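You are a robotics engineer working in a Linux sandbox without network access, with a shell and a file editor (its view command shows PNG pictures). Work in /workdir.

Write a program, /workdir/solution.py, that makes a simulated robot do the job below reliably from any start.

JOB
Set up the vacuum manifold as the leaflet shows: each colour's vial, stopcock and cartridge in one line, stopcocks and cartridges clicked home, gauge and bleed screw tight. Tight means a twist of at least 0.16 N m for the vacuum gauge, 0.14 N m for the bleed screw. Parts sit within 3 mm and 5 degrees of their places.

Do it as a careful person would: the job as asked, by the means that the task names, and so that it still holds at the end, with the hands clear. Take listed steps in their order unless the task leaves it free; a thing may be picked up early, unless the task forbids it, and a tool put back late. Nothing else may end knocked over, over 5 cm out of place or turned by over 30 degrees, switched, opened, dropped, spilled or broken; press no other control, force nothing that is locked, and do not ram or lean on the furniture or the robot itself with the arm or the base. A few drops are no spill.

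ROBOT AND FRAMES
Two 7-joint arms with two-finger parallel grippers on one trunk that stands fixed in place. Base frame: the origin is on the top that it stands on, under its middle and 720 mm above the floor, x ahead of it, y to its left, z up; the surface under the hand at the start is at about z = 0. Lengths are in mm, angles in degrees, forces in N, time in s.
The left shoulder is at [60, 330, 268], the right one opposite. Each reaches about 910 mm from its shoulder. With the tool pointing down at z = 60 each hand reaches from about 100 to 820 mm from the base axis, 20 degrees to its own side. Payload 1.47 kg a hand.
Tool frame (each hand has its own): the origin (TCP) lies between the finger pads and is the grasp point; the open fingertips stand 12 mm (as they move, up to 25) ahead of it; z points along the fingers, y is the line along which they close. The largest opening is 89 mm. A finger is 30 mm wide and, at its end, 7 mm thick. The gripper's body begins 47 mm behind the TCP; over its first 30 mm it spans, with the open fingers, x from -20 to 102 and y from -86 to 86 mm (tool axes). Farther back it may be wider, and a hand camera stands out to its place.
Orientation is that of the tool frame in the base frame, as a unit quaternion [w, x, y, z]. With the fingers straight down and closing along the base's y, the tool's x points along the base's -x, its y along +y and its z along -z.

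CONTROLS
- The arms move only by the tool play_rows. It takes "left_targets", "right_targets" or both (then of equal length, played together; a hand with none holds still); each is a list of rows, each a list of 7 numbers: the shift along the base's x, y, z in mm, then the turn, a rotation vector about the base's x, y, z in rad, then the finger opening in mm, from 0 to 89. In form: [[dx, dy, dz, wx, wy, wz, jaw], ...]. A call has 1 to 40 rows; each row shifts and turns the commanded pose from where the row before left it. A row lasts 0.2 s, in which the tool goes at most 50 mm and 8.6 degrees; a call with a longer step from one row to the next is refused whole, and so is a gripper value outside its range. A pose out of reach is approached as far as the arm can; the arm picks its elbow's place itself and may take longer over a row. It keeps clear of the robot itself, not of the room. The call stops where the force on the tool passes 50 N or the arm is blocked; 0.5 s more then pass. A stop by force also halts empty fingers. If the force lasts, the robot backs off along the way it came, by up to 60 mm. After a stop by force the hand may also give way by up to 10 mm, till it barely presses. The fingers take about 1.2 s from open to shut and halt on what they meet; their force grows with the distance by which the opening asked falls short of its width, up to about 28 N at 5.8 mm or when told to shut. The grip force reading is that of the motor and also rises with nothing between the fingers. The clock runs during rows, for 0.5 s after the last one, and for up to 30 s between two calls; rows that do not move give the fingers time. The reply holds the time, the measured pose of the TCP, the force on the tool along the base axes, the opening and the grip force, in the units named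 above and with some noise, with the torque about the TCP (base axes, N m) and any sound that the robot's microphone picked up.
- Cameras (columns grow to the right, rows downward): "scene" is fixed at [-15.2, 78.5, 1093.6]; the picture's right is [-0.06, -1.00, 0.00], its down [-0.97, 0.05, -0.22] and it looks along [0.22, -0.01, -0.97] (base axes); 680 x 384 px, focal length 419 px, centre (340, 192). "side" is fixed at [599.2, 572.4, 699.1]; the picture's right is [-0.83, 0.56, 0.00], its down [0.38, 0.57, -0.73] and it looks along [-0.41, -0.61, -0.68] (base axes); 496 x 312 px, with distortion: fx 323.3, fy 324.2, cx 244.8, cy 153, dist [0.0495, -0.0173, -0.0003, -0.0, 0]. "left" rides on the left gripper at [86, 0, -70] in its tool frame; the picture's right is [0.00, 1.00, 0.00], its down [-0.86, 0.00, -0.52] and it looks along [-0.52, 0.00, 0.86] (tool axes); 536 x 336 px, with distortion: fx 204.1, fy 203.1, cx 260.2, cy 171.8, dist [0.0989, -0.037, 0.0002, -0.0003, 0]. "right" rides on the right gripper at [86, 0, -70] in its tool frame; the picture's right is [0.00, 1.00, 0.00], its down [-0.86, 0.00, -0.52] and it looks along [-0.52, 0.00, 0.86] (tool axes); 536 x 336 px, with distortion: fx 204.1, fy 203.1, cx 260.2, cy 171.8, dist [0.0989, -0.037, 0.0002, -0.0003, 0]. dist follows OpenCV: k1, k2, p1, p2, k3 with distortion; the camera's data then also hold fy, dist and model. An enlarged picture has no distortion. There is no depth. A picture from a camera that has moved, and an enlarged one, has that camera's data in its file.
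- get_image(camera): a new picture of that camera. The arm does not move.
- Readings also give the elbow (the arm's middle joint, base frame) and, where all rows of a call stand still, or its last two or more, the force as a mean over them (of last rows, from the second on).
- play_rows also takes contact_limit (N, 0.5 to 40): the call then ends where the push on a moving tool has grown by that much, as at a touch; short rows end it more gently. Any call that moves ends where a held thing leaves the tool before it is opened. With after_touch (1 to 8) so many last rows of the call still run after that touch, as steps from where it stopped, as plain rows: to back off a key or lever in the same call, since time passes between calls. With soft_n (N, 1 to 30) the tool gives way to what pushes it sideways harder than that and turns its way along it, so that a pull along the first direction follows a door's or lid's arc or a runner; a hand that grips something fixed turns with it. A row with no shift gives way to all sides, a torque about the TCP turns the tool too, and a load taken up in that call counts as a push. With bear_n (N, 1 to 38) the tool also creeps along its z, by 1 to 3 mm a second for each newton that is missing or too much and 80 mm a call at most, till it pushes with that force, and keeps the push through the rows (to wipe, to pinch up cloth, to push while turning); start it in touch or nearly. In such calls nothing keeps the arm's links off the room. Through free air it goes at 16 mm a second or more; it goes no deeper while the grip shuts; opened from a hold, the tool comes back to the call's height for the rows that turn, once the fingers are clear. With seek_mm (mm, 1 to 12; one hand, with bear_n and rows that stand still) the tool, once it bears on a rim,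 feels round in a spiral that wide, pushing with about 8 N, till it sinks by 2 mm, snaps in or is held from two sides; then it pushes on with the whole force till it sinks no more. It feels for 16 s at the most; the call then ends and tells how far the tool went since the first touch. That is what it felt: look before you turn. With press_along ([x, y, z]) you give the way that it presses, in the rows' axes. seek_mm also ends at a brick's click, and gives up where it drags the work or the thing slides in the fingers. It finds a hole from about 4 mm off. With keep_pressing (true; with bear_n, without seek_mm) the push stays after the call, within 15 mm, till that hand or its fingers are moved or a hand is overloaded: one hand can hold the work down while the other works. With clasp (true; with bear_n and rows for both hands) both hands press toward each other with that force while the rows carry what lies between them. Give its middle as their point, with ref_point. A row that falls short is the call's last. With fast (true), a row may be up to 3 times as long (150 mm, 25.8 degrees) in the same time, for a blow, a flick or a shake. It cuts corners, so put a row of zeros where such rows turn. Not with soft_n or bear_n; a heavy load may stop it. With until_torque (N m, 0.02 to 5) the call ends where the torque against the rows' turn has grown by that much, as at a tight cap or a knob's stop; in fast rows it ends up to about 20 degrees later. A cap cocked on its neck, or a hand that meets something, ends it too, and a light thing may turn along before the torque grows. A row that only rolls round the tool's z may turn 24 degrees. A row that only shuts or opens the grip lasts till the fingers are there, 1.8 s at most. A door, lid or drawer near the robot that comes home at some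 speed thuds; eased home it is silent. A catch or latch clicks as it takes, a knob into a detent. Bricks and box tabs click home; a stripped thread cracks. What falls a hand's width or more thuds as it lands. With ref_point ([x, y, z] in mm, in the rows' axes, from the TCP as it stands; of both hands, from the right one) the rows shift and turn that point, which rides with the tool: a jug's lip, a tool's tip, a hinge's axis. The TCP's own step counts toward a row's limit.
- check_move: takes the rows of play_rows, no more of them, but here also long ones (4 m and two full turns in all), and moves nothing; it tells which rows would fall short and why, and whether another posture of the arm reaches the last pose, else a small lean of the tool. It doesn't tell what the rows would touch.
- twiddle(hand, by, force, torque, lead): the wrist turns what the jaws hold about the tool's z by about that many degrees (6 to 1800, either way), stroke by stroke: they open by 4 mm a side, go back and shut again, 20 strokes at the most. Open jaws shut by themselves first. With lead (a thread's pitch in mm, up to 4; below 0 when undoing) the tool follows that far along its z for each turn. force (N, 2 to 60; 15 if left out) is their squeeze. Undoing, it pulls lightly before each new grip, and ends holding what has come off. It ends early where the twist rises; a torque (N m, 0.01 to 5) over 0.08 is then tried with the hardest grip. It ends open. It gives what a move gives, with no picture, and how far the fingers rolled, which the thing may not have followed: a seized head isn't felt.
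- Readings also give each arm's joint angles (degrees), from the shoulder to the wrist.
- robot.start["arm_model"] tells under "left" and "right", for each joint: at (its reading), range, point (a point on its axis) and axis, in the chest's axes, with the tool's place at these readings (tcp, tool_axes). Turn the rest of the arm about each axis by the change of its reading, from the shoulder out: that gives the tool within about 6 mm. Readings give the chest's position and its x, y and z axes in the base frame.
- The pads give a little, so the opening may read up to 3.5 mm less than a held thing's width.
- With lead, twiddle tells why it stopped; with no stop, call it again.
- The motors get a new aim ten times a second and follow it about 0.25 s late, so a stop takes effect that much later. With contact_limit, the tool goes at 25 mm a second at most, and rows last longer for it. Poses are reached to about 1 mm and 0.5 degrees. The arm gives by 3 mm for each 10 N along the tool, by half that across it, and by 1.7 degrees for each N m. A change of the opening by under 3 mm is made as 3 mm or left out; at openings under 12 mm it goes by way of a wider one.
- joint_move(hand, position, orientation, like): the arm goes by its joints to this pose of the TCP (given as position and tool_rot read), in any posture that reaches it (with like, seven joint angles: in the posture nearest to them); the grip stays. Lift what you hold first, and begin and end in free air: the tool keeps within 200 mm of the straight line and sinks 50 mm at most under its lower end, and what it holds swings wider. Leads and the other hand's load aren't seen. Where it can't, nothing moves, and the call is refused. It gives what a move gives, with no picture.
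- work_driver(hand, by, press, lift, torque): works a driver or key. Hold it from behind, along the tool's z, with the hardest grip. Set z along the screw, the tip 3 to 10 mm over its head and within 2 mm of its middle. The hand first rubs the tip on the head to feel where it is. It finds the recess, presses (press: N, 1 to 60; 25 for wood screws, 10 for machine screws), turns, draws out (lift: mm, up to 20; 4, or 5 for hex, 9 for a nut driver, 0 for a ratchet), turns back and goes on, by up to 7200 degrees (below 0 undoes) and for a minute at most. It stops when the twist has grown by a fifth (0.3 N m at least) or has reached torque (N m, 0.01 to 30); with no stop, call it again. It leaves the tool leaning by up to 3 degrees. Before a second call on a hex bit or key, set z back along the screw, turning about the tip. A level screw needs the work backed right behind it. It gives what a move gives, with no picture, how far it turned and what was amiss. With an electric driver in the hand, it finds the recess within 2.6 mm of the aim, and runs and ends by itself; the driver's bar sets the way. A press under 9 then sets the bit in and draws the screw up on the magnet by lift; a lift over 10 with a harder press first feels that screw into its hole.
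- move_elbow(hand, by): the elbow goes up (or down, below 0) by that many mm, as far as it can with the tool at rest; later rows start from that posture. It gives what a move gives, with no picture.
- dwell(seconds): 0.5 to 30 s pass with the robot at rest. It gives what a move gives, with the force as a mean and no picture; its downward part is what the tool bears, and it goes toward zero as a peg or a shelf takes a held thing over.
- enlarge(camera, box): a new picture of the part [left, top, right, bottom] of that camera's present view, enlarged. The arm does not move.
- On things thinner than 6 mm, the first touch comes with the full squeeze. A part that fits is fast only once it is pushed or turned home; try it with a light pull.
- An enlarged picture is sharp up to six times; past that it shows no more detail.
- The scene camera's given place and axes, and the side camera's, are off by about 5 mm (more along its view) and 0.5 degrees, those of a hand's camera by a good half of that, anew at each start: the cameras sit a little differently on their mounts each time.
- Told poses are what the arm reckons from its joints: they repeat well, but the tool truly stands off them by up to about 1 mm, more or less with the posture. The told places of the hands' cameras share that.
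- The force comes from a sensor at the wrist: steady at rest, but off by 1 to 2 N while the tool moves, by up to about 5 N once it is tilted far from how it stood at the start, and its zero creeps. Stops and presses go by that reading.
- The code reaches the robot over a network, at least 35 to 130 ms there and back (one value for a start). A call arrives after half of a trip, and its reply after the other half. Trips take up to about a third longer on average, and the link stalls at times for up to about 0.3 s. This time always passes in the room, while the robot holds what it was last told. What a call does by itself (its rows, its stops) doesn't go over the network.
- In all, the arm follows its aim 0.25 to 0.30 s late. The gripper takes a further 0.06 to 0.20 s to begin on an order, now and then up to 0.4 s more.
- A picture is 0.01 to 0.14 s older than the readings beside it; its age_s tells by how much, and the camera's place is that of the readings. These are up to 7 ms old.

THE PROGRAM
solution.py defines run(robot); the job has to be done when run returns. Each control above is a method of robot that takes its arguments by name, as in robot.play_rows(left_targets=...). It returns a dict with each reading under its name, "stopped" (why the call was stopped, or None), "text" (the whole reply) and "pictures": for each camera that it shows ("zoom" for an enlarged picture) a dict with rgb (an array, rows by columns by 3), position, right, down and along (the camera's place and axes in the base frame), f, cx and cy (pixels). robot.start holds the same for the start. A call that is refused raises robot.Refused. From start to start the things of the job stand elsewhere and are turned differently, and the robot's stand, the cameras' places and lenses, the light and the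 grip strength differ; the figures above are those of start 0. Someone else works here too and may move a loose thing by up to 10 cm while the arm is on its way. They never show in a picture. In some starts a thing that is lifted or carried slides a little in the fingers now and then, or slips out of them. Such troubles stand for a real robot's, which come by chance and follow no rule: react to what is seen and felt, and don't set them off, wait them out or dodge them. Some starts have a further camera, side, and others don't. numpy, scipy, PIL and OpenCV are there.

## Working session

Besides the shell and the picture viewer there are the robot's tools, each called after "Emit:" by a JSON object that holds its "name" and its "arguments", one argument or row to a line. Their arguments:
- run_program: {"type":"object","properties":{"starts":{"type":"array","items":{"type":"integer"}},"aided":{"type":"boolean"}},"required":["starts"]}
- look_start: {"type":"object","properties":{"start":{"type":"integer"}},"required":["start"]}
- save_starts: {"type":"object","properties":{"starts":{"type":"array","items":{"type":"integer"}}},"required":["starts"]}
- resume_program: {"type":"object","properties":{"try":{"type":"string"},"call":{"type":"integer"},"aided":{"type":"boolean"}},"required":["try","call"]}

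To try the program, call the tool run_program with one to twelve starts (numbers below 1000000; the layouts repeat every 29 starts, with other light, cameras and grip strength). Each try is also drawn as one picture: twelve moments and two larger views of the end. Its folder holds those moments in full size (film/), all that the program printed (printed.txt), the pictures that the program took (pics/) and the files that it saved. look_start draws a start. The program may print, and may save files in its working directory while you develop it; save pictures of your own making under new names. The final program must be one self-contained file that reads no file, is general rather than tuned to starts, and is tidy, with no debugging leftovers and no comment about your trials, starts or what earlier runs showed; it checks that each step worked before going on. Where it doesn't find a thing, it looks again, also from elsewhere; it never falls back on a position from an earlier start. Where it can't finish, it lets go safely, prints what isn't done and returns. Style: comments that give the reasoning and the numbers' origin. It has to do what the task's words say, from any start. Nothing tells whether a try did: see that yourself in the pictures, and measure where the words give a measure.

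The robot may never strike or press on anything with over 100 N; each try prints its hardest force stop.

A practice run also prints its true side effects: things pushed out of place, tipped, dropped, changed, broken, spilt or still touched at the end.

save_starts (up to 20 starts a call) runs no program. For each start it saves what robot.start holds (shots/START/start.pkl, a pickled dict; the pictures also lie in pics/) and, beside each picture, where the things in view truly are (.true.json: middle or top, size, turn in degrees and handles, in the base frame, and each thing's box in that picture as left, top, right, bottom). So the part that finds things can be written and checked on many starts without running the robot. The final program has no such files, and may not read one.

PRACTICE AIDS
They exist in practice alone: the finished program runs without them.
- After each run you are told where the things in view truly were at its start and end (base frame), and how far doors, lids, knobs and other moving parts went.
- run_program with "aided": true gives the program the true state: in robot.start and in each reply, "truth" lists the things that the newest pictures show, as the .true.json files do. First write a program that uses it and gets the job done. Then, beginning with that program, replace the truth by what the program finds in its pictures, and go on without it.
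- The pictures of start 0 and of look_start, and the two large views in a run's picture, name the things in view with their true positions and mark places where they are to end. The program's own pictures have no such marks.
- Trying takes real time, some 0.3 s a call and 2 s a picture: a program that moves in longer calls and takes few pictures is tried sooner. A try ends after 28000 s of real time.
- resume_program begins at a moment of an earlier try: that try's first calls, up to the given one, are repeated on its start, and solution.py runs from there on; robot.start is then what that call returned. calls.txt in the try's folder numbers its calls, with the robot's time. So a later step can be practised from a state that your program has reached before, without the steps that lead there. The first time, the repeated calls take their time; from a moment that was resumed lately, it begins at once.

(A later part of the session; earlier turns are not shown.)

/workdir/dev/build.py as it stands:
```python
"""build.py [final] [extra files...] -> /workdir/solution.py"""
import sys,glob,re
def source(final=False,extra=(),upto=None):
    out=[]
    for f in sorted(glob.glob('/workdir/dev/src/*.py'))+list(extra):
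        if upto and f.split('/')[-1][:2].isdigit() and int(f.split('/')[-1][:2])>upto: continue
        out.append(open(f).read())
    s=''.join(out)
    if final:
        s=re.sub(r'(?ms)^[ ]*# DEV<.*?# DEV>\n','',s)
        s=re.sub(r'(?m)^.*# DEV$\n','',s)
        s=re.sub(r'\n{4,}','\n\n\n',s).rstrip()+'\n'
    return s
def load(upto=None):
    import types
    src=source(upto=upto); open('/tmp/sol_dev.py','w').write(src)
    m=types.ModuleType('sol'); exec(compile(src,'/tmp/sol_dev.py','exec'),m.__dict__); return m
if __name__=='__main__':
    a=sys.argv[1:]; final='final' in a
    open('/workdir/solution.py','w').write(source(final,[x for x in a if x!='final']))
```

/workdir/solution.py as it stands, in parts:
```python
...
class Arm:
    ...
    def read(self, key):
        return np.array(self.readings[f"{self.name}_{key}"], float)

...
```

```bash
cd /workdir && python dev/build.py final && awk 'length>120' solution.py | wc -l && python -m py_compile solution.py && grep -nE 'note\(|DEV|trace\(' solution.py | head; wc -l solution.py; diff dev/final_037.py solution.py; python -m pyflakes solution.py 2>&1 | head
```

```text
0
2428 solution.py
1137,1138c1137,1140
<             for pose in view.outlines(holder.shape.solids[0], "dark", BENCH, 4, range(0, 180, 5), 4):
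<                 plates += turned_copies(pose, Z, (0, 90, 180, 270))
---
>             # The bench beside anything white outdoes the holder's own outline, so take many of them.
>             for pose in view.outlines(holder.shape.solids[0], "dark", BENCH, 4, range(0, 180, 5), 10):
>                 plates.append(fit([view], holder.shape, turned_copies(pose, Z, (0, 90, 180, 270)), LEVEL,
>                                   reaches=(14, 14, 8, 8, 5, 3, 2)))
1147,1149c1149,1151
<         if plates:
<             score, pose = fit(views, holder.shape, plates, LEVEL, reaches=(8, 8, 5, 3, 2))
<             holder.pose = pose if score > 0.25 else holder.pose
---
>         score, pose = max(plates, key=lambda f: f[0], default=(0, None))
>         if score > 0.42:
>             holder.pose = fit(views, holder.shape, pose, LEVEL, reaches=(5, 3, 2))[1]
1281a1284,1289
>         if agrees and part.kind == "stopcock" and rest[2, 2] < 0.5:
>             # One that was laid down may stay with its lever up.
>             rolled = [p for p in turned_copies(rest, rest[:3, 2], range(0, 360, 10)) if p[2, 0] > 0]
>             rolled_score, rolled = fit(views, part.shape, rolled, LEVEL, screens=screens, reaches=(3, 2, 1.2))
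>             if rolled_score > rest_score + 0.08:
>                 rest_score, rest = rolled_score, rolled
1446a1455,1458
>         for round_ in (1, 2):
>             if self.holders[0].pose is None or self.leaflets[0].pose is None:
>                 views += self.overviews(round_)
>                 self.find_furniture(views)
1620a1633,1642
>     @staticmethod
>     def shows_lever(arm, view):
>         """Whether a held stopcock has its lever toward the hand's camera. It then covers about a
>         third of the body's front, and is over twice as white."""
>         pose = arm.pose @ arm.grip
>         front = place(frame(pose[:3, 3], axes_along(pose[:3, 2], arm.pose[:3, 0])),
>                       [(5.5, y, z) for y in np.arange(-5, 5.1, 0.5) for z in range(10, 19)])
>         level = feature(view.sample(view.pixel(front)[None]), "white")
>         return np.mean(level > np.percentile(level, 25) + 7) > 0.08
> 
1624,1625c1646,1647
<     def check_grip(self, arm):
<         """See how the part sits in the hand. If it has slid, the other camera gives the depth."""
---
>     def check_grip(self, arm, doubtful):
>         """See how the part sits in the hand. If it may have slid, the other camera gives the depth."""
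1628c1650
<         if moved is None or (moved > 2 and arm.load is not self.lid):
---
>         if moved is None or ((moved > 2 or doubtful) and arm.load is not self.lid):
1643a1666,1667
>         if arm.load.kind == "stopcock" and not self.shows_lever(arm, own):
>             raise Setback(f"the lever of the {arm.load.name} isn't in sight")
2192c2216
<         scout.check_grip(arm)
---
>         scout.check_grip(arm, self.misses >= 1)
python3.13: No module named pyflakes
```

```bash
cd /workdir && cp solution.py dev/final_038.py && cp -r dev/src dev/src_038 && python - <<'E'
import ast,re,collections
s=open('solution.py').read()
t=ast.parse(s)
names=collections.Counter(re.findall(r'[A-Za-z_][A-Za-z_0-9]*',s))
for n in ast.walk(t):
    if isinstance(n,(ast.FunctionDef,ast.ClassDef)) and names[n.name]<2 and not n.name.startswith('__'): print('unused',n.name)
for n in t.body:
    if isinstance(n,ast.Assign):
        for x in ast.walk(n.targets[0]):
            if isinstance(x,ast.Name) and names[x.id]<2: print('unused const',x.id)
    if isinstance(n,(ast.Import,ast.ImportFrom)):
        for a in n.names:
            if names[(a.asname or a.name).split('.')[0]]<2: print('unused import',a.name)
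E
grep -n "check_grip" solution.py; grep -n "misses" solution.py
```

```text
unused run
1646:    def check_grip(self, arm, doubtful):
2216:        scout.check_grip(arm, self.misses >= 1)
489:    Last come the pose numbers of the samples that the screens hide or the picture misses.
2079:        self.misses = 0         # how often the present grip has let its part down
2133:        self.misses = 2 * (plan.use == "lay aside")
2204:        taker.load, taker.grip, giver.load, self.misses = part, centred(part, grip, taker.gap), None, 0
2216:        scout.check_grip(arm, self.misses >= 1)
2347:        if arm.load is part and self.misses < 2:
2361:        self.misses += setback.blame
```

Emit:
{"name": "run_program", "arguments": {
  "starts": [342,346,323,324,325,326,327,328,329,330,331,332]
}}

```text
start 342: the program ran to its end; ended at 1591 s after 891 calls; force stops 0; side effects: none; picture: runs/038_start342/film.png
truly, at the start (base frame, mm): manifold lid middle [319.0, 227.0, 19.0], turned 3.0 degrees; red collection vial middle [293.0, 363.0, 42.0], turned -108.0 degrees; yellow collection vial middle [205.0, 391.0, 42.0], turned -108.0 degrees; green collection vial middle [336.0, 349.0, 42.0], turned -108.0 degrees; blue collection vial middle [249.0, 377.0, 42.0], turned -108.0 degrees; vacuum gauge middle [180.0, -341.0, 19.0], turned 45.0 degrees; bleed screw middle [393.0, -248.0, 15.0], turned 60.0 degrees; red stopcock middle [318.0, -147.0, 6.0], turned 137.0 degrees; yellow stopcock middle [4.0, -145.0, 6.0], turned 45.0 degrees; green stopcock middle [376.0, 42.0, 6.0], turned 115.0 degrees; blue stopcock middle [166.0, -205.0, 13.0], turned 169.0 degrees; red cartridge middle [456.0, -373.0, 9.0], turned 12.0 degrees; yellow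 cartridge middle [352.0, -98.0, 9.0], turned -127.0 degrees; green cartridge middle [86.0, -92.0, 9.0], turned -84.0 degrees; blue cartridge middle [291.0, -404.0, 9.0], turned -93.0 degrees; leaflet middle [559.0, 10.0, 133.0], turned -90.0 degrees
truly, at the end (base frame, mm): manifold lid middle [280.0, 11.0, 105.0], turned -90.0 degrees; red collection vial middle [274.0, 72.0, 45.0], turned -37.0 degrees; yellow collection vial middle [275.0, 31.0, 45.0], turned 39.0 degrees; green collection vial middle [274.0, -11.0, 45.0], turned 119.0 degrees; blue collection vial middle [274.0, -53.0, 45.0], turned 31.0 degrees; vacuum gauge middle [274.0, 117.0, 122.0], turned 61.0 degrees; bleed screw middle [274.0, -95.0, 118.0], turned -17.0 degrees; red stopcock middle [271.0, 74.0, 118.0], turned -90.0 degrees; yellow stopcock middle [271.0, 32.0, 118.0], turned -91.0 degrees; green stopcock middle [271.0, -10.0, 118.0], turned -90.0 degrees; blue stopcock middle [271.0, -52.0, 118.0], turned -91.0 degrees; red cartridge middle [274.0, 73.0, 162.0], turned -90.0 degrees; yellow cartridge middle [274.0, 32.0, 162.0], turned 78.0 degrees; green cartridge middle [274.0, -10.0, 162.0], turned -70.0 degrees; blue cartridge middle [274.0, -53.0, 162.0], turned -91.0 degrees; pump head middle [270.0, -750.0, 62.0], turned -90.0 degrees
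the left arm has no clear way
the fingers didn't get the red stopcock right
The manifold is set up.

start 346: the program ran to its end; ended at 1397 s after 826 calls; force stops 0; side effects: none; picture: runs/038_start346/film.png
truly, at the start (base frame, mm): manifold lid middle [147.0, 163.0, 19.0], turned 147.0 degrees; red collection vial middle [436.0, 371.0, 42.0], turned -98.0 degrees; yellow collection vial middle [345.0, 384.0, 42.0], turned -98.0 degrees; green collection vial middle [481.0, 364.0, 42.0], turned -98.0 degrees; blue collection vial middle [390.0, 378.0, 42.0], turned -98.0 degrees; vacuum gauge middle [104.0, -40.0, 19.0], turned -164.0 degrees; bleed screw middle [238.0, -55.0, 15.0], turned -120.0 degrees; red stopcock middle [383.0, -300.0, 5.0], turned -37.0 degrees; yellow stopcock middle [395.0, -47.0, 5.0], turned -60.0 degrees; green stopcock middle [206.0, 33.0, 5.0], turned -34.0 degrees; blue stopcock middle [483.0, -152.0, 6.0], turned 149.0 degrees; red cartridge middle [492.0, -227.0, 9.0], turned -21.0 degrees; yellow cartridge middle [336.0, -388.0, 9.0], turned -78.0 degrees; green cartridge middle [173.0, 2.0, 9.0], turned -80.0 degrees; blue cartridge middle [436.0, -24.0, 9.0], turned 157.0 degrees; manifold tank middle [330.0, 60.0, 46.0], turned -90.0 degrees
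truly, at the end (base frame, mm): manifold lid middle [330.0, 61.0, 105.0], turned -90.0 degrees; red collection vial middle [324.0, 123.0, 45.0], turned 142.0 degrees; yellow collection vial middle [324.0, 81.0, 45.0], turned -123.0 degrees; green collection vial middle [324.0, 39.0, 45.0], turned 129.0 degrees; blue collection vial middle [324.0, -2.0, 45.0], turned 147.0 degrees; vacuum gauge middle [324.0, 167.0, 122.0], turned -53.0 degrees; bleed screw middle [324.0, -45.0, 118.0], turned -104.0 degrees; red stopcock middle [321.0, 124.0, 118.0], turned -90.0 degrees; yellow stopcock middle [321.0, 82.0, 118.0], turned -90.0 degrees; green stopcock middle [321.0, 40.0, 118.0], turned -90.0 degrees; blue stopcock middle [321.0, -2.0, 118.0], turned -90.0 degrees; red cartridge middle [324.0, 123.0, 162.0], turned -121.0 degrees; yellow cartridge middle [324.0, 81.0, 162.0], turned -80.0 degrees; green cartridge middle [324.0, 40.0, 162.0], turned 99.0 degrees; blue cartridge middle [324.0, -3.0, 162.0], turned 165.0 degrees; pump head middle [320.0, -700.0, 62.0], turned -90.0 degrees
the bleed screw didn't go in
the right arm was stopped on its way: stopped (right hand): the held thing left the tool; the commanded pose is now the measured one
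The manifold is set up.

start 323: the program ran to its end; ended at 1379 s after 790 calls; force stops 0; side effects: none; picture: runs/038_start323/film.png
truly, at the start (base frame, mm): manifold lid middle [291.0, 222.0, 19.0], turned 7.0 degrees; red collection vial middle [397.0, 376.0, 42.0], turned -76.0 degrees; yellow collection vial middle [308.0, 353.0, 42.0], turned -76.0 degrees; green collection vial middle [442.0, 387.0, 42.0], turned -76.0 degrees; blue collection vial middle [352.0, 364.0, 42.0], turned -76.0 degrees; vacuum gauge middle [328.0, -390.0, 19.0], turned -179.0 degrees; bleed screw middle [471.0, -120.0, 15.0], turned -152.0 degrees; red stopcock middle [109.0, -225.0, 6.0], turned 161.0 degrees; yellow stopcock middle [510.0, -305.0, 5.0], turned 93.0 degrees; green stopcock middle [440.0, 132.0, 6.0], turned -35.0 degrees; blue stopcock middle [68.0, -79.0, 6.0], turned -12.0 degrees; red cartridge middle [444.0, 15.0, 9.0], turned 68.0 degrees; yellow cartridge middle [442.0, -91.0, 9.0], turned -76.0 degrees; green cartridge middle [141.0, -187.0, 9.0], turned -77.0 degrees; blue cartridge middle [402.0, -147.0, 9.0], turned 79.0 degrees; vial holder middle [375.0, 370.0, 13.0], turned -76.0 degrees
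truly, at the end (base frame, mm): manifold lid middle [330.0, 10.0, 105.0], turned -90.0 degrees; red collection vial middle [324.0, 74.0, 45.0], turned -115.0 degrees; yellow collection vial middle [325.0, 31.0, 45.0], turned -105.0 degrees; green collection vial middle [324.0, -11.0, 45.0], turned -15.0 degrees; blue collection vial middle [324.0, -53.0, 45.0], turned -111.0 degrees; vacuum gauge middle [324.0, 116.0, 122.0], turned 162.0 degrees; bleed screw middle [324.0, -96.0, 118.0], turned -14.0 degrees; red stopcock middle [321.0, 73.0, 118.0], turned -91.0 degrees; yellow stopcock middle [321.0, 31.0, 118.0], turned -91.0 degrees; green stopcock middle [321.0, -11.0, 118.0], turned -92.0 degrees; blue stopcock middle [321.0, -52.0, 118.0], turned -93.0 degrees; red cartridge middle [324.0, 74.0, 162.0], turned -32.0 degrees; yellow cartridge middle [324.0, 31.0, 162.0], turned -60.0 degrees; green cartridge middle [324.0, -11.0, 162.0], turned -90.0 degrees; blue cartridge middle [324.0, -53.0, 162.0], turned -90.0 degrees; pump head middle [320.0, -750.0, 62.0], turned -90.0 degrees
The manifold is set up.

start 324: the program ran to its end; ended at 1364 s after 770 calls; force stops 0; side effects: none; picture: runs/038_start324/film.png
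truly, at the start (base frame, mm): manifold lid middle [313.0, 407.0, 19.0], turned 4.0 degrees; red collection vial middle [210.0, 520.0, 42.0], turned -112.0 degrees; yellow collection vial middle [124.0, 554.0, 42.0], turned -112.0 degrees; green collection vial middle [252.0, 502.0, 42.0], turned -112.0 degrees; blue collection vial middle [167.0, 537.0, 42.0], turned -112.0 degrees; vacuum gauge middle [465.0, 10.0, 19.0], turned -167.0 degrees; bleed screw middle [223.0, 220.0, 15.0], turned -111.0 degrees; red stopcock middle [467.0, -68.0, 6.0], turned 169.0 degrees; yellow stopcock middle [214.0, 166.0, 6.0], turned -174.0 degrees; green stopcock middle [579.0, -26.0, 5.0], turned -108.0 degrees; blue stopcock middle [262.0, 150.0, 5.0], turned -117.0 degrees; red cartridge middle [90.0, -120.0, 9.0], turned -112.0 degrees; yellow cartridge middle [413.0, 80.0, 9.0], turned 180.0 degrees; green cartridge middle [461.0, 197.0, 9.0], turned 96.0 degrees; blue cartridge middle [116.0, 97.0, 9.0], turned 133.0 degrees; vial holder middle [188.0, 528.0, 13.0], turned -112.0 degrees
truly, at the end (base frame, mm): manifold lid middle [330.0, 211.0, 105.0], turned -90.0 degrees; red collection vial middle [325.0, 273.0, 45.0], turned -167.0 degrees; yellow collection vial middle [324.0, 230.0, 45.0], turned -174.0 degrees; green collection vial middle [324.0, 189.0, 45.0], turned 170.0 degrees; blue collection vial middle [325.0, 147.0, 45.0], turned -178.0 degrees; vacuum gauge middle [324.0, 317.0, 122.0], turned 38.0 degrees; bleed screw middle [324.0, 105.0, 118.0], turned 143.0 degrees; red stopcock middle [321.0, 274.0, 118.0], turned -90.0 degrees; yellow stopcock middle [321.0, 232.0, 118.0], turned -90.0 degrees; green stopcock middle [321.0, 190.0, 118.0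], turned -90.0 degrees; blue stopcock middle [321.0, 148.0, 118.0], turned -89.0 degrees; red cartridge middle [324.0, 274.0, 162.0], turned 73.0 degrees; yellow cartridge middle [324.0, 232.0, 162.0], turned -110.0 degrees; green cartridge middle [324.0, 190.0, 162.0], turned 78.0 degrees; blue cartridge middle [324.0, 148.0, 162.0], turned -11.0 degrees; pump head middle [320.0, -550.0, 62.0], turned -90.0 degrees
The manifold is set up.

start 325: the program ran to its end; ended at 1563 s after 853 calls; force stops 0; side effects: none; picture: runs/038_start325/film.png
truly, at the start (base frame, mm): manifold lid middle [171.0, 72.0, 19.0], turned -72.0 degrees; red collection vial middle [349.0, 310.0, 42.0], turned -86.0 degrees; yellow collection vial middle [257.0, 304.0, 42.0], turned -86.0 degrees; green collection vial middle [395.0, 313.0, 42.0], turned -86.0 degrees; blue collection vial middle [303.0, 307.0, 42.0], turned -86.0 degrees; vacuum gauge middle [117.0, -113.0, 19.0], turned 126.0 degrees; bleed screw middle [499.0, -332.0, 15.0], turned 68.0 degrees; red stopcock middle [183.0, -171.0, 6.0], turned -66.0 degrees; yellow stopcock middle [291.0, -439.0, 6.0], turned -48.0 degrees; green stopcock middle [489.0, -222.0, 5.0], turned -47.0 degrees; blue stopcock middle [167.0, -258.0, 6.0], turned 81.0 degrees; red cartridge middle [425.0, -1.0, 9.0], turned 170.0 degrees; yellow cartridge middle [239.0, -94.0, 9.0], turned -175.0 degrees; green cartridge middle [438.0, -95.0, 9.0], turned 60.0 degrees; blue cartridge middle [234.0, -140.0, 9.0], turned -19.0 degrees; fittings holder middle [320.0, -295.0, 8.0], turned -90.0 degrees
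truly, at the end (base frame, mm): manifold lid middle [330.0, -41.0, 105.0], turned -90.0 degrees; red collection vial middle [323.0, 23.0, 45.0], turned 15.0 degrees; yellow collection vial middle [324.0, -19.0, 45.0], turned -105.0 degrees; green collection vial middle [324.0, -61.0, 45.0], turned 74.0 degrees; blue collection vial middle [324.0, -103.0, 45.0], turned -92.0 degrees; vacuum gauge middle [324.0, 65.0, 122.0], turned 28.0 degrees; bleed screw middle [324.0, -147.0, 118.0], turned 49.0 degrees; red stopcock middle [322.0, 22.0, 118.0], turned -91.0 degrees; yellow stopcock middle [322.0, -20.0, 118.0], turned -89.0 degrees; green stopcock middle [322.0, -61.0, 118.0], turned -93.0 degrees; blue stopcock middle [322.0, -104.0, 118.0], turned -91.0 degrees; red cartridge middle [324.0, 22.0, 162.0], turned 0.0 degrees; yellow cartridge middle [325.0, -19.0, 162.0], turned -119.0 degrees; green cartridge middle [324.0, -62.0, 162.0], turned -90.0 degrees; blue cartridge middle [325.0, -103.0, 162.0], turned 35.0 degrees; pump head middle [320.0, -800.0, 62.0], turned -90.0 degrees
the right arm has no clear way
the fingers didn't get the blue stopcock right
The manifold is set up.

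start 326: the program ran to its end; ended at 1536 s after 844 calls; force stops 0; side effects: none; picture: runs/038_start326/film.png
truly, at the start (base frame, mm): manifold lid middle [341.0, 320.0, 19.0], turned -11.0 degrees; red collection vial middle [262.0, 434.0, 42.0], turned -95.0 degrees; yellow collection vial middle [171.0, 443.0, 42.0], turned -95.0 degrees; green collection vial middle [308.0, 430.0, 42.0], turned -95.0 degrees; blue collection vial middle [217.0, 439.0, 42.0], turned -95.0 degrees; vacuum gauge middle [263.0, -288.0, 19.0], turned -38.0 degrees; bleed screw middle [351.0, -296.0, 15.0], turned 140.0 degrees; red stopcock middle [414.0, 188.0, 6.0], turned -50.0 degrees; yellow stopcock middle [220.0, 195.0, 5.0], turned -17.0 degrees; green stopcock middle [218.0, 43.0, 5.0], turned -53.0 degrees; blue stopcock middle [492.0, -130.0, 6.0], turned -100.0 degrees; red cartridge middle [444.0, 95.0, 9.0], turned 57.0 degrees; yellow cartridge middle [482.0, -188.0, 9.0], turned -136.0 degrees; green cartridge middle [89.0, -64.0, 9.0], turned 110.0 degrees; blue cartridge middle [167.0, -114.0, 9.0], turned 15.0 degrees; fittings holder middle [320.0, -145.0, 8.0], turned -90.0 degrees
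truly, at the end (base frame, mm): manifold lid middle [330.0, 110.0, 105.0], turned -90.0 degrees; red collection vial middle [324.0, 174.0, 45.0], turned -149.0 degrees; yellow collection vial middle [325.0, 132.0, 45.0], turned 71.0 degrees; green collection vial middle [324.0, 89.0, 45.0], turned -65.0 degrees; blue collection vial middle [324.0, 47.0, 45.0], turned -143.0 degrees; vacuum gauge middle [324.0, 216.0, 122.0], turned 61.0 degrees; bleed screw middle [324.0, 4.0, 118.0], turned 45.0 degrees; red stopcock middle [321.0, 173.0, 118.0], turned -90.0 degrees; yellow stopcock middle [321.0, 131.0, 118.0], turned -90.0 degrees; green stopcock middle [321.0, 89.0, 118.0], turned -91.0 degrees; blue stopcock middle [321.0, 47.0, 118.0], turned -90.0 degrees; red cartridge middle [324.0, 173.0, 162.0], turned -89.0 degrees; yellow cartridge middle [324.0, 131.0, 162.0], turned 132.0 degrees; green cartridge middle [324.0, 89.0, 162.0], turned -83.0 degrees; blue cartridge middle [324.0, 47.0, 162.0], turned -75.0 degrees; pump head middle [320.0, -650.0, 62.0], turned -90.0 degrees
the fingers didn't get the vacuum gauge right
the right arm has no clear way
the bleed screw isn't where it was
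the other hand can't get at the blue stopcock
The manifold is set up.

start 327: the program ran to its end; ended at 1251 s after 744 calls; force stops 0; side effects: none; picture: runs/038_start327/film.png
truly, at the start (base frame, mm): manifold lid middle [203.0, 187.0, 19.0], turned 78.0 degrees; red collection vial middle [406.0, 423.0, 42.0], turned -63.0 degrees; yellow collection vial middle [324.0, 381.0, 42.0], turned -63.0 degrees; green collection vial middle [447.0, 444.0, 42.0], turned -63.0 degrees; blue collection vial middle [365.0, 402.0, 42.0], turned -63.0 degrees; vacuum gauge middle [459.0, -90.0, 19.0], turned -66.0 degrees; bleed screw middle [475.0, -184.0, 15.0], turned -175.0 degrees; red stopcock middle [107.0, -142.0, 6.0], turned -100.0 degrees; yellow stopcock middle [182.0, -309.0, 5.0], turned 91.0 degrees; green stopcock middle [520.0, -169.0, 6.0], turned -93.0 degrees; blue stopcock middle [377.0, -308.0, 5.0], turned -66.0 degrees; red cartridge middle [445.0, 125.0, 9.0], turned -118.0 degrees; yellow cartridge middle [369.0, -275.0, 9.0], turned 161.0 degrees; green cartridge middle [438.0, -9.0, 9.0], turned -125.0 degrees; blue cartridge middle [249.0, -33.0, 9.0], turned 48.0 degrees; manifold tank middle [330.0, 110.0, 46.0], turned -90.0 degrees
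truly, at the end (base frame, mm): manifold lid middle [330.0, 111.0, 105.0], turned -90.0 degrees; red collection vial middle [324.0, 173.0, 45.0], turned 172.0 degrees; yellow collection vial middle [324.0, 131.0, 45.0], turned 172.0 degrees; green collection vial middle [325.0, 90.0, 45.0], turned 153.0 degrees; blue collection vial middle [325.0, 48.0, 45.0], turned 100.0 degrees; vacuum gauge middle [324.0, 217.0, 122.0], turned -9.0 degrees; bleed screw middle [325.0, 5.0, 118.0], turned -74.0 degrees; red stopcock middle [322.0, 173.0, 118.0], turned -88.0 degrees; yellow stopcock middle [322.0, 132.0, 118.0], turned -90.0 degrees; green stopcock middle [322.0, 90.0, 118.0], turned -90.0 degrees; blue stopcock middle [322.0, 48.0, 118.0], turned -90.0 degrees; red cartridge middle [324.0, 174.0, 162.0], turned -88.0 degrees; yellow cartridge middle [324.0, 132.0, 162.0], turned -84.0 degrees; green cartridge middle [325.0, 90.0, 162.0], turned -85.0 degrees; blue cartridge middle [324.0, 47.0, 162.0], turned -71.0 degrees; pump head middle [320.0, -650.0, 62.0], turned -90.0 degrees
The manifold is set up.

start 328: the program ran to its end; ended at 1566 s after 858 calls; force stops 0; side effects: none; picture: runs/038_start328/film.png
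truly, at the start (base frame, mm): manifold lid middle [330.0, 245.0, 19.0], turned 2.0 degrees; red collection vial middle [309.0, 367.0, 42.0], turned -100.0 degrees; yellow collection vial middle [219.0, 383.0, 42.0], turned -100.0 degrees; green collection vial middle [354.0, 359.0, 42.0], turned -100.0 degrees; blue collection vial middle [264.0, 375.0, 42.0], turned -100.0 degrees; vacuum gauge middle [187.0, 30.0, 19.0], turned -78.0 degrees; bleed screw middle [502.0, -325.0, 15.0], turned -105.0 degrees; red stopcock middle [192.0, -74.0, 6.0], turned 125.0 degrees; yellow stopcock middle [430.0, -174.0, 6.0], turned -41.0 degrees; green stopcock middle [258.0, -100.0, 5.0], turned 127.0 degrees; blue stopcock middle [412.0, 64.0, 6.0], turned -112.0 degrees; red cartridge middle [430.0, -405.0, 9.0], turned -139.0 degrees; yellow cartridge middle [248.0, 90.0, 9.0], turned -99.0 degrees; green cartridge middle [167.0, -160.0, 9.0], turned 117.0 degrees; blue cartridge middle [381.0, -142.0, 9.0], turned 177.0 degrees; leaflet middle [609.0, 10.0, 133.0], turned -90.0 degrees
truly, at the end (base frame, mm): manifold lid middle [330.0, 10.0, 105.0], turned -90.0 degrees; red collection vial middle [324.0, 73.0, 45.0], turned 79.0 degrees; yellow collection vial middle [324.0, 30.0, 45.0], turned -72.0 degrees; green collection vial middle [323.0, -11.0, 45.0], turned 122.0 degrees; blue collection vial middle [324.0, -54.0, 45.0], turned 73.0 degrees; vacuum gauge middle [324.0, 116.0, 122.0], turned 172.0 degrees; bleed screw middle [324.0, -96.0, 118.0], turned -40.0 degrees; red stopcock middle [321.0, 73.0, 118.0], turned -90.0 degrees; yellow stopcock middle [321.0, 31.0, 118.0], turned -90.0 degrees; green stopcock middle [321.0, -11.0, 118.0], turned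 -91.0 degrees; blue stopcock middle [321.0, -53.0, 118.0], turned -90.0 degrees; red cartridge middle [324.0, 73.0, 162.0], turned -91.0 degrees; yellow cartridge middle [324.0, 31.0, 162.0], turned -104.0 degrees; green cartridge middle [324.0, -11.0, 162.0], turned 1.0 degrees; blue cartridge middle [324.0, -53.0, 162.0], turned 89.0 degrees; pump head middle [320.0, -750.0, 62.0], turned -90.0 degrees
the blue vial isn't where it was
the fingers didn't get the vacuum gauge right
The manifold is set up.

start 329: the program ran to its end; ended at 1473 s after 834 calls; force stops 0; side effects: none; picture: runs/038_start329/film.png
truly, at the start (base frame, mm): manifold lid middle [160.0, 56.0, 19.0], turned -95.0 degrees; red collection vial middle [309.0, 279.0, 42.0], turned -63.0 degrees; yellow collection vial middle [227.0, 237.0, 42.0], turned -63.0 degrees; green collection vial middle [350.0, 300.0, 42.0], turned -63.0 degrees; blue collection vial middle [268.0, 258.0, 42.0], turned -63.0 degrees; vacuum gauge middle [303.0, -420.0, 19.0], turned -103.0 degrees; bleed screw middle [372.0, -404.0, 15.0], turned -107.0 degrees; red stopcock middle [470.0, -180.0, 6.0], turned -49.0 degrees; yellow stopcock middle [476.0, -333.0, 6.0], turned -41.0 degrees; green stopcock middle [249.0, -404.0, 6.0], turned 160.0 degrees; blue stopcock middle [445.0, -58.0, 5.0], turned 131.0 degrees; red cartridge middle [165.0, -138.0, 9.0], turned 94.0 degrees; yellow cartridge middle [213.0, -142.0, 9.0], turned -131.0 degrees; green cartridge middle [278.0, -138.0, 9.0], turned 166.0 degrees; blue cartridge middle [200.0, -267.0, 9.0], turned 67.0 degrees; fittings holder middle [320.0, -245.0, 8.0], turned -90.0 degrees
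truly, at the end (base frame, mm): manifold lid middle [330.0, 9.0, 105.0], turned -90.0 degrees; red collection vial middle [323.0, 72.0, 45.0], turned -100.0 degrees; yellow collection vial middle [324.0, 30.0, 45.0], turned 142.0 degrees; green collection vial middle [324.0, -12.0, 45.0], turned -142.0 degrees; blue collection vial middle [324.0, -54.0, 45.0], turned 49.0 degrees; vacuum gauge middle [323.0, 115.0, 122.0], turned 99.0 degrees; bleed screw middle [325.0, -97.0, 118.0], turned 171.0 degrees; red stopcock middle [321.0, 72.0, 118.0], turned -90.0 degrees; yellow stopcock middle [321.0, 30.0, 118.0], turned -90.0 degrees; green stopcock middle [321.0, -12.0, 118.0], turned -90.0 degrees; blue stopcock middle [322.0, -54.0, 118.0], turned -89.0 degrees; red cartridge middle [324.0, 72.0, 162.0], turned -110.0 degrees; yellow cartridge middle [324.0, 30.0, 162.0], turned -23.0 degrees; green cartridge middle [324.0, -12.0, 162.0], turned -89.0 degrees; blue cartridge middle [324.0, -54.0, 162.0], turned -4.0 degrees; pump head middle [320.0, -750.0, 62.0], turned -90.0 degrees
the bleed screw didn't go in
the bleed screw didn't go in
the fingers met something on their way to the yellow cartridge
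The manifold is set up.

start 330: the program ran to its end; ended at 1432 s after 810 calls; force stops 0; side effects: none; picture: runs/038_start330/film.png
truly, at the start (base frame, mm): manifold lid middle [210.0, 162.0, 19.0], turned 0.0 degrees; red collection vial middle [369.0, 275.0, 42.0], turned -83.0 degrees; yellow collection vial middle [278.0, 264.0, 42.0], turned -83.0 degrees; green collection vial middle [415.0, 281.0, 42.0], turned -83.0 degrees; blue collection vial middle [323.0, 269.0, 42.0], turned -83.0 degrees; vacuum gauge middle [192.0, -410.0, 20.0], turned -2.0 degrees; bleed screw middle [400.0, -202.0, 15.0], turned 145.0 degrees; red stopcock middle [194.0, -145.0, 6.0], turned 105.0 degrees; yellow stopcock middle [385.0, -6.0, 6.0], turned 12.0 degrees; green stopcock middle [203.0, -82.0, 6.0], turned 99.0 degrees; blue stopcock middle [163.0, -230.0, 6.0], turned -137.0 degrees; red cartridge middle [352.0, 35.0, 9.0], turned 63.0 degrees; yellow cartridge middle [389.0, -126.0, 9.0], turned 50.0 degrees; green cartridge middle [58.0, -197.0, 9.0], turned 109.0 degrees; blue cartridge middle [407.0, -465.0, 9.0], turned -21.0 degrees; leaflet middle [537.0, -113.0, 133.0], turned -89.0 degrees
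truly, at the end (base frame, mm): manifold lid middle [281.0, -40.0, 105.0], turned -90.0 degrees; red collection vial middle [274.0, 23.0, 45.0], turned 112.0 degrees; yellow collection vial middle [274.0, -19.0, 45.0], turned -9.0 degrees; green collection vial middle [274.0, -61.0, 45.0], turned 74.0 degrees; blue collection vial middle [274.0, -103.0, 45.0], turned 74.0 degrees; vacuum gauge middle [275.0, 66.0, 122.0], turned -37.0 degrees; bleed screw middle [275.0, -146.0, 118.0], turned 27.0 degrees; red stopcock middle [272.0, 23.0, 118.0], turned -90.0 degrees; yellow stopcock middle [272.0, -19.0, 118.0], turned -89.0 degrees; green stopcock middle [272.0, -61.0, 118.0], turned -90.0 degrees; blue stopcock middle [272.0, -103.0, 118.0], turned -90.0 degrees; red cartridge middle [275.0, 23.0, 162.0], turned 91.0 degrees; yellow cartridge middle [275.0, -19.0, 162.0], turned -89.0 degrees; green cartridge middle [275.0, -61.0, 162.0], turned 91.0 degrees; blue cartridge middle [275.0, -103.0, 162.0], turned -91.0 degrees; pump head middle [270.0, -800.0, 62.0], turned -90.0 degrees
the fingers met something on their way to the vacuum gauge
the right arm can't reach all the way
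The manifold is set up.

start 331: the program ran to its end; ended at 1412 s after 804 calls; force stops 0; side effects: none; picture: runs/038_start331/film.png
truly, at the start (base frame, mm): manifold lid middle [263.0, 131.0, 19.0], turned 3.0 degrees; red collection vial middle [355.0, 280.0, 42.0], turned -55.0 degrees; yellow collection vial middle [279.0, 228.0, 42.0], turned -55.0 degrees; green collection vial middle [393.0, 306.0, 42.0], turned -55.0 degrees; blue collection vial middle [317.0, 254.0, 42.0], turned -55.0 degrees; vacuum gauge middle [270.0, -527.0, 19.0], turned 167.0 degrees; bleed screw middle [375.0, -88.0, 15.0], turned -137.0 degrees; red stopcock middle [135.0, -169.0, 5.0], turned -165.0 degrees; yellow stopcock middle [348.0, -190.0, 6.0], turned -24.0 degrees; green stopcock middle [344.0, -522.0, 6.0], turned 54.0 degrees; blue stopcock middle [92.0, -411.0, 5.0], turned -57.0 degrees; red cartridge middle [392.0, -39.0, 9.0], turned 171.0 degrees; yellow cartridge middle [186.0, -23.0, 9.0], turned -101.0 degrees; green cartridge middle [185.0, -195.0, 9.0], turned -113.0 degrees; blue cartridge middle [426.0, -306.0, 9.0], turned 96.0 degrees; manifold tank middle [280.0, -90.0, 46.0], turned -90.0 degrees
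truly, at the end (base frame, mm): manifold lid middle [279.0, -90.0, 105.0], turned -90.0 degrees; red collection vial middle [274.0, -27.0, 45.0], turned 96.0 degrees; yellow collection vial middle [274.0, -69.0, 45.0], turned 33.0 degrees; green collection vial middle [274.0, -111.0, 45.0], turned 69.0 degrees; blue collection vial middle [274.0, -153.0, 45.0], turned -81.0 degrees; vacuum gauge middle [274.0, 16.0, 122.0], turned -150.0 degrees; bleed screw middle [273.0, -196.0, 118.0], turned -142.0 degrees; red stopcock middle [271.0, -27.0, 118.0], turned -90.0 degrees; yellow stopcock middle [271.0, -69.0, 118.0], turned -90.0 degrees; green stopcock middle [271.0, -111.0, 118.0], turned -90.0 degrees; blue stopcock middle [271.0, -153.0, 118.0], turned -90.0 degrees; red cartridge middle [274.0, -27.0, 162.0], turned -89.0 degrees; yellow cartridge middle [273.0, -69.0, 162.0], turned -85.0 degrees; green cartridge middle [273.0, -111.0, 162.0], turned -82.0 degrees; blue cartridge middle [273.0, -153.0, 162.0], turned 90.0 degrees; pump head middle [270.0, -850.0, 62.0], turned -90.0 degrees
the fingers met something while they pushed the blue stopcock clear
The manifold is set up.

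start 332: the program ran to its end; ended at 1316 s after 756 calls; force stops 0; side effects: none; picture: runs/038_start332/film.png
truly, at the start (base frame, mm): manifold lid middle [350.0, 310.0, 19.0], turned -173.0 degrees; red collection vial middle [411.0, 432.0, 42.0], turned -109.0 degrees; yellow collection vial middle [324.0, 462.0, 42.0], turned -109.0 degrees; green collection vial middle [454.0, 417.0, 42.0], turned -109.0 degrees; blue collection vial middle [367.0, 447.0, 42.0], turned -109.0 degrees; vacuum gauge middle [212.0, 106.0, 19.0], turned 153.0 degrees; bleed screw middle [502.0, -197.0, 15.0], turned 71.0 degrees; red stopcock middle [125.0, 90.0, 5.0], turned -112.0 degrees; yellow stopcock middle [421.0, -294.0, 6.0], turned 154.0 degrees; green stopcock middle [95.0, -76.0, 5.0], turned 108.0 degrees; blue stopcock middle [95.0, -118.0, 6.0], turned 47.0 degrees; red cartridge middle [440.0, 75.0, 9.0], turned -168.0 degrees; yellow cartridge middle [239.0, 7.0, 9.0], turned 133.0 degrees; green cartridge middle [122.0, -210.0, 9.0], turned 1.0 degrees; blue cartridge middle [317.0, -311.0, 9.0], turned 147.0 degrees; vial holder middle [389.0, 440.0, 13.0], turned -109.0 degrees
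truly, at the end (base frame, mm): manifold lid middle [330.0, 110.0, 105.0], turned -90.0 degrees; red collection vial middle [324.0, 173.0, 45.0], turned 144.0 degrees; yellow collection vial middle [323.0, 131.0, 45.0], turned -93.0 degrees; green collection vial middle [325.0, 88.0, 45.0], turned -41.0 degrees; blue collection vial middle [324.0, 47.0, 45.0], turned -80.0 degrees; vacuum gauge middle [324.0, 216.0, 122.0], turned 111.0 degrees; bleed screw middle [324.0, 4.0, 118.0], turned 133.0 degrees; red stopcock middle [321.0, 173.0, 118.0], turned -90.0 degrees; yellow stopcock middle [321.0, 131.0, 118.0], turned -90.0 degrees; green stopcock middle [321.0, 89.0, 118.0], turned -91.0 degrees; blue stopcock middle [321.0, 47.0, 118.0], turned -90.0 degrees; red cartridge middle [324.0, 173.0, 162.0], turned -1.0 degrees; yellow cartridge middle [324.0, 131.0, 162.0], turned -90.0 degrees; green cartridge middle [324.0, 88.0, 162.0], turned -61.0 degrees; blue cartridge middle [324.0, 47.0, 162.0], turned 88.0 degrees; pump head middle [320.0, -650.0, 62.0], turned -90.0 degrees
The manifold is set up.
```

```bash
cd /workdir && ls runs/038_start323 | head -20 && cat runs/038_start323/printed.txt | tail -5 && grep -n -i "twiddle" runs/038_start323/calls.txt | cut -c1-400 | head -12; grep -n "def screw_in" -A60 solution.py | head -120
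```

```text
calls.txt
film
film.png
pics
printed.txt
solution.py
The manifold is set up.
251:251 441.6 s twiddle
289:289 563.0 s twiddle
299:299 646.0 s twiddle
```

View /workdir/runs/038_start346/film.png

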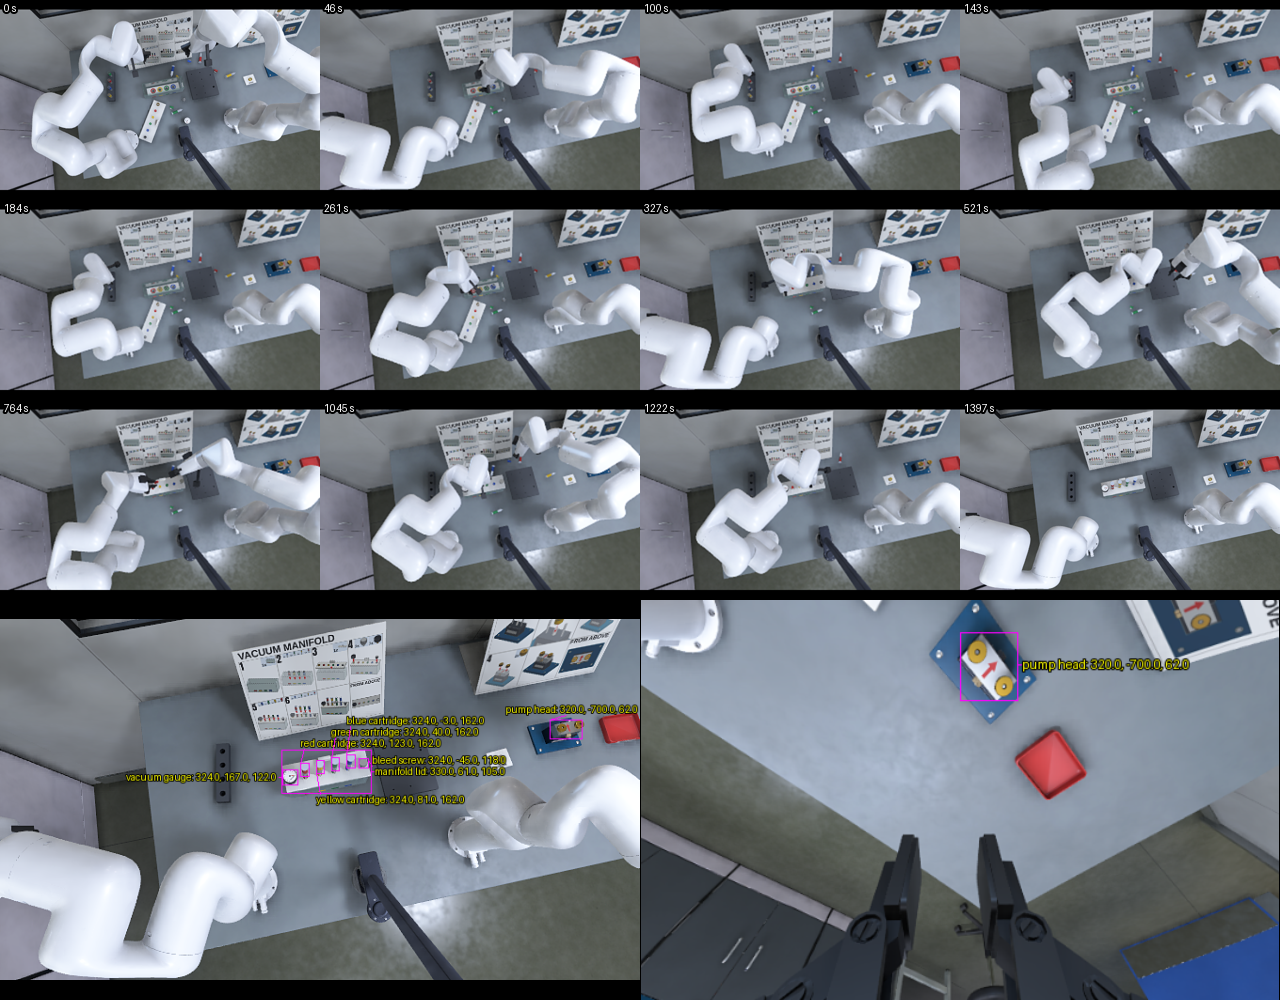

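```bash
cd /workdir && sed -n 2225,2428p solution.py
```

```text
        arm.glide(shifted(tool, plan.way[1][:3, 3] - plan.way[0][:3, 3]))
        arm.call("dwell", seconds=0.5)
        unloaded, arm.clicked = arm.read("ft_force"), False
        if arm.feel(shifted(tool, (part.mouth + 4) * Z)) > 3:
            raise Setback(f"something is in the way of the {part.name}")
        arm.nudge(-tip() * (1, 1, 0))
        # A cartridge's tip is a close fit. The bleed screw's thread stops it 5 mm short of its seat.
        arm.press(12 if part.kind == "cartridge" else LIGHT_PUSH, unloaded)
        entered = 6.2 if part.kind == "bleed" else min(part.mouth - 3, 4.5)
        if tip()[2] > entered and not arm.clicked:      # it may be on the hole's rim
            # Under what it takes to click, since a stopcock turns as it feels round.
            arm.press(7 if part.kind == "stopcock" else 9, unloaded, seek_mm=4)
        done = tip()[2] < entered
        arm.ease(unloaded)
        if part.kind == "stopcock" and not arm.clicked:
            self.aim_lever(arm, seat)
        if part.kind in ("stopcock", "cartridge"):
            for _ in range(3):      # one that is a little cocked may click only as the push comes off
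                if not arm.clicked and tip()[2] < part.mouth:
                    arm.press(FIRM_PUSH, unloaded)
                    arm.ease(unloaded)
            done = arm.clicked
        if not (done or (part.kind not in ("vial", "lid") and self.holds_fast(arm, unloaded))):
            raise Setback(f"the {part.name} didn't go in")
        if part.kind == "vial":
            self.stand_up(arm)
        if part.kind in TORQUES:
            self.slack.add(part)
        scout.home.add(part)
        self.let_go(arm, seat, plan.margin)
        if part.kind in ("vial", "lid"):
            self.confirm(arm, part)

    @staticmethod
    def holds_fast(arm, unloaded):
        """Whether a part that seems not to be in is in after all; it would carry the lid off.

        Raised by 8 mm, a loose part is out of its port's grip, but the lid hangs on with about 3 N.
        """
        start = arm.pose
        for _ in range(8):
            if arm.pose[2, 3] < start[2, 3] + 8:
                arm.nudge(3 * Z)
        arm.call("dwell", seconds=0.5)
        if (unloaded - arm.read("ft_force"))[2] < 1:
            return False
        arm.glide(start, step=2)
        arm.press(LIGHT_PUSH, unloaded)
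        arm.ease(unloaded)
        return True

    def aim_lever(self, arm, seat):
        """A stopcock clicks home at any turn, and it may have turned while it found its port."""
        for allowed in (1, 1.5, 2, 2.5):        # degrees; the hand turns to within a half
            pose = self.scout.sight_lever(arm)
            arm.grip, lever = inverse(arm.pose) @ pose, seat[:3, :3].T @ pose[:3, 0]
            off = np.degrees(np.arctan2(lever[1], lever[0]))
            if abs(off) < allowed:
                return
            arm.glide(*turned_copies(arm.pose, Z, [-off], arm.grip[:3, 3]))
        raise Setback(f"the lever of the {arm.load.name} doesn't come straight")

    def stand_up(self, arm):
        """Only its ring holds a vial, so it stays at whatever slant it is let go."""
        for _ in range(2):
            score, pose = self.scout.fit_in_ring(arm.load, [self.scout.look_at_load(arm, arm)])
            if score < IN_RING or angle(pose[:3, 2], Z) < 2.5:
                return
            arm.grip = inverse(arm.pose) @ pose
            upright = frame(self.scout.seat(arm.load, 0)[:3, 3] + Z / 2, axes_along(Z, pose[:3, 0]))
            arm.glide(upright @ inverse(arm.grip))

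    def tighten(self, part):
        """Turn a screw in by a good three turns at most, from a fresh grip that is deep and central."""
        scout, held = self.scout, top_hold(part, 90, part.head)
        plans = [(self.planner.seating(arm, part, held.grip, held.width), arm) for arm in self.arms]
        plans = [(plan.cost + norm(arm.pose[:3, 3] - part.middle) / 500, plan, arm) for plan, arm in plans if plan]
        if not plans:
            raise Setback(f"neither hand can get at the {part.name}")
        _, plan, arm = min(plans, key=lambda p: p[0])
        self.attempt = part, arm, plan.way[0]
        arm.set_fingers(held.width + 2 * ROOMY)
        arm.approach(plan)
        scout.follow(arm, part.middle)
        tool = scout.seat(part, plan.spin) @ inverse(held.grip)
        arm.glide(shifted(tool, plan.way[1][:3, 3] - plan.way[0][:3, 3]))
        if arm.feel(tool) > 3:
            raise Setback(f"the fingers met something on their way to the {part.name}")
        arm.set_fingers(0)
        if not caught(part, held.width, arm.gap):
            arm.set_fingers(held.width + 2 * ROOMY)
            scout.home.remove(part)
            raise Setback(f"the {part.name} isn't in its port")
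        reply = arm.call("twiddle", hand=arm.name, by=1200, force=15, torque=TORQUES[part.kind], lead=PITCH)
        arm.opening = arm.gap
        if "rose to the torque" in reply["text"]:
            self.slack.remove(part)
        arm.withdraw()

    def confirm(self, arm, part):
        """See that a vial or the lid sits right; the other parts click, or come tight."""
        scout, seat = self.scout, part.pose
        view = arm.camera.look(part.middle, 2 * part.shape.radius + 60)
        if part.kind == "vial":
            score, part.pose = scout.fit_in_ring(part, [view])
            right = score > IN_RING and angle(part.pose[:3, 2], Z) < 3.5
        else:
            right = scout.track(part, [view], (3, 3, 0.05, 0.05, 0.05, 1), 0.35) and norm((part.pose - seat)[:3, 3]) < 3
        if not right:
            scout.home.remove(part)
            raise Setback(f"the {part.name} doesn't sit right")
        part.pose = seat

    # -- the whole

    def advance(self, part):
        """Bring the part one stage nearer to its place."""
        planner = self.planner
        planner.known.clear()
        arm = next((arm for arm in self.arms if arm.load), None)
        if arm is None:
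            return self.tighten(part) if part in self.scout.home else self.pick(part)
        if arm.load is part and self.misses < 2:
            seating = planner.seating(arm, part, arm.grip, arm.gap)
            if seating:
                return self.set_in(arm, seating)
            meeting = angle(arm.grip[:3, 2], -Z) > 55 and planner.meeting(arm, part, arm.grip, arm.gap)
            if meeting:
                return self.pass_over(arm, meeting)
        self.lay_aside(arm)

    def recover(self, setback):
        """After a setback: see whether the load is still there, and get into free air."""
        print(setback)
        if self.attempt and setback.blame:
            self.planner.failures.append(self.attempt)
        self.misses += setback.blame
        for arm in self.arms:
            if arm.load:
                arm.set_fingers(0)
                if arm.gap < 5:     # it has slipped out: start to look for it under the hand
                    arm.load.pose, arm.load = levelled(arm.pose @ arm.grip, 0), None
                    arm.call("dwell", seconds=2)
            try:
                arm.withdraw()
            except Setback as further:
                print(further)

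    def do_step(self, parts):
        """Set these parts in, those with most room first; says whether all are home."""
        scout, stages = self.scout, dict.fromkeys(parts, 0)

        def crowding(part):
            return 0 if part.pose is None else -self.room.distance(part.middle[None], (part, *scout.holders), 150)[0]

        while True:
            # A part takes three stages, or five if it is laid aside first. The rest is for setbacks.
            waiting = [p for p in self.undone(parts) if stages[p] < 24]
            if not waiting:
                return not self.undone(parts)
            part = min(waiting, key=lambda p: (not self.holder(p), stages[p] // 6, p not in self.slack, crowding(p)))
            stages[part] += 1
            self.attempt = None
            try:
                self.advance(part)
            except Setback as setback:
                stages[part] += 1
                self.recover(setback)

    def clear_away(self):
        for arm in self.arms:
            try:
                if arm.load:
                    self.planner.known.clear()
                    self.lay_aside(arm)
                arm.withdraw()
                arm.park()
            except Setback as setback:
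                print(setback)

    def look_around(self):
        for _ in range(3):
            try:
                return self.scout.survey()
            except Setback as setback:
                self.recover(setback)
        return False

    def work(self):
        scout = self.scout
        try:
            if self.look_around():
                for kinds in (("vial",), ("lid",), ("gauge", "bleed"), ("stopcock",), ("cartridge",)):
                    if not self.do_step([p for p in scout.parts + [scout.lid] if p.kind in kinds]):
                        break
        except Exception as fault:      # whatever it is, the hands still have to let go safely
            print(f"Stopped by a fault: {fault!r}")
        self.clear_away()
        missing = [p.name for p in self.undone(scout.parts + [scout.lid])]
        print("Not done: " + ", ".join(missing) if missing else "The manifold is set up.")


def run(robot):
    Job(robot).work()
```

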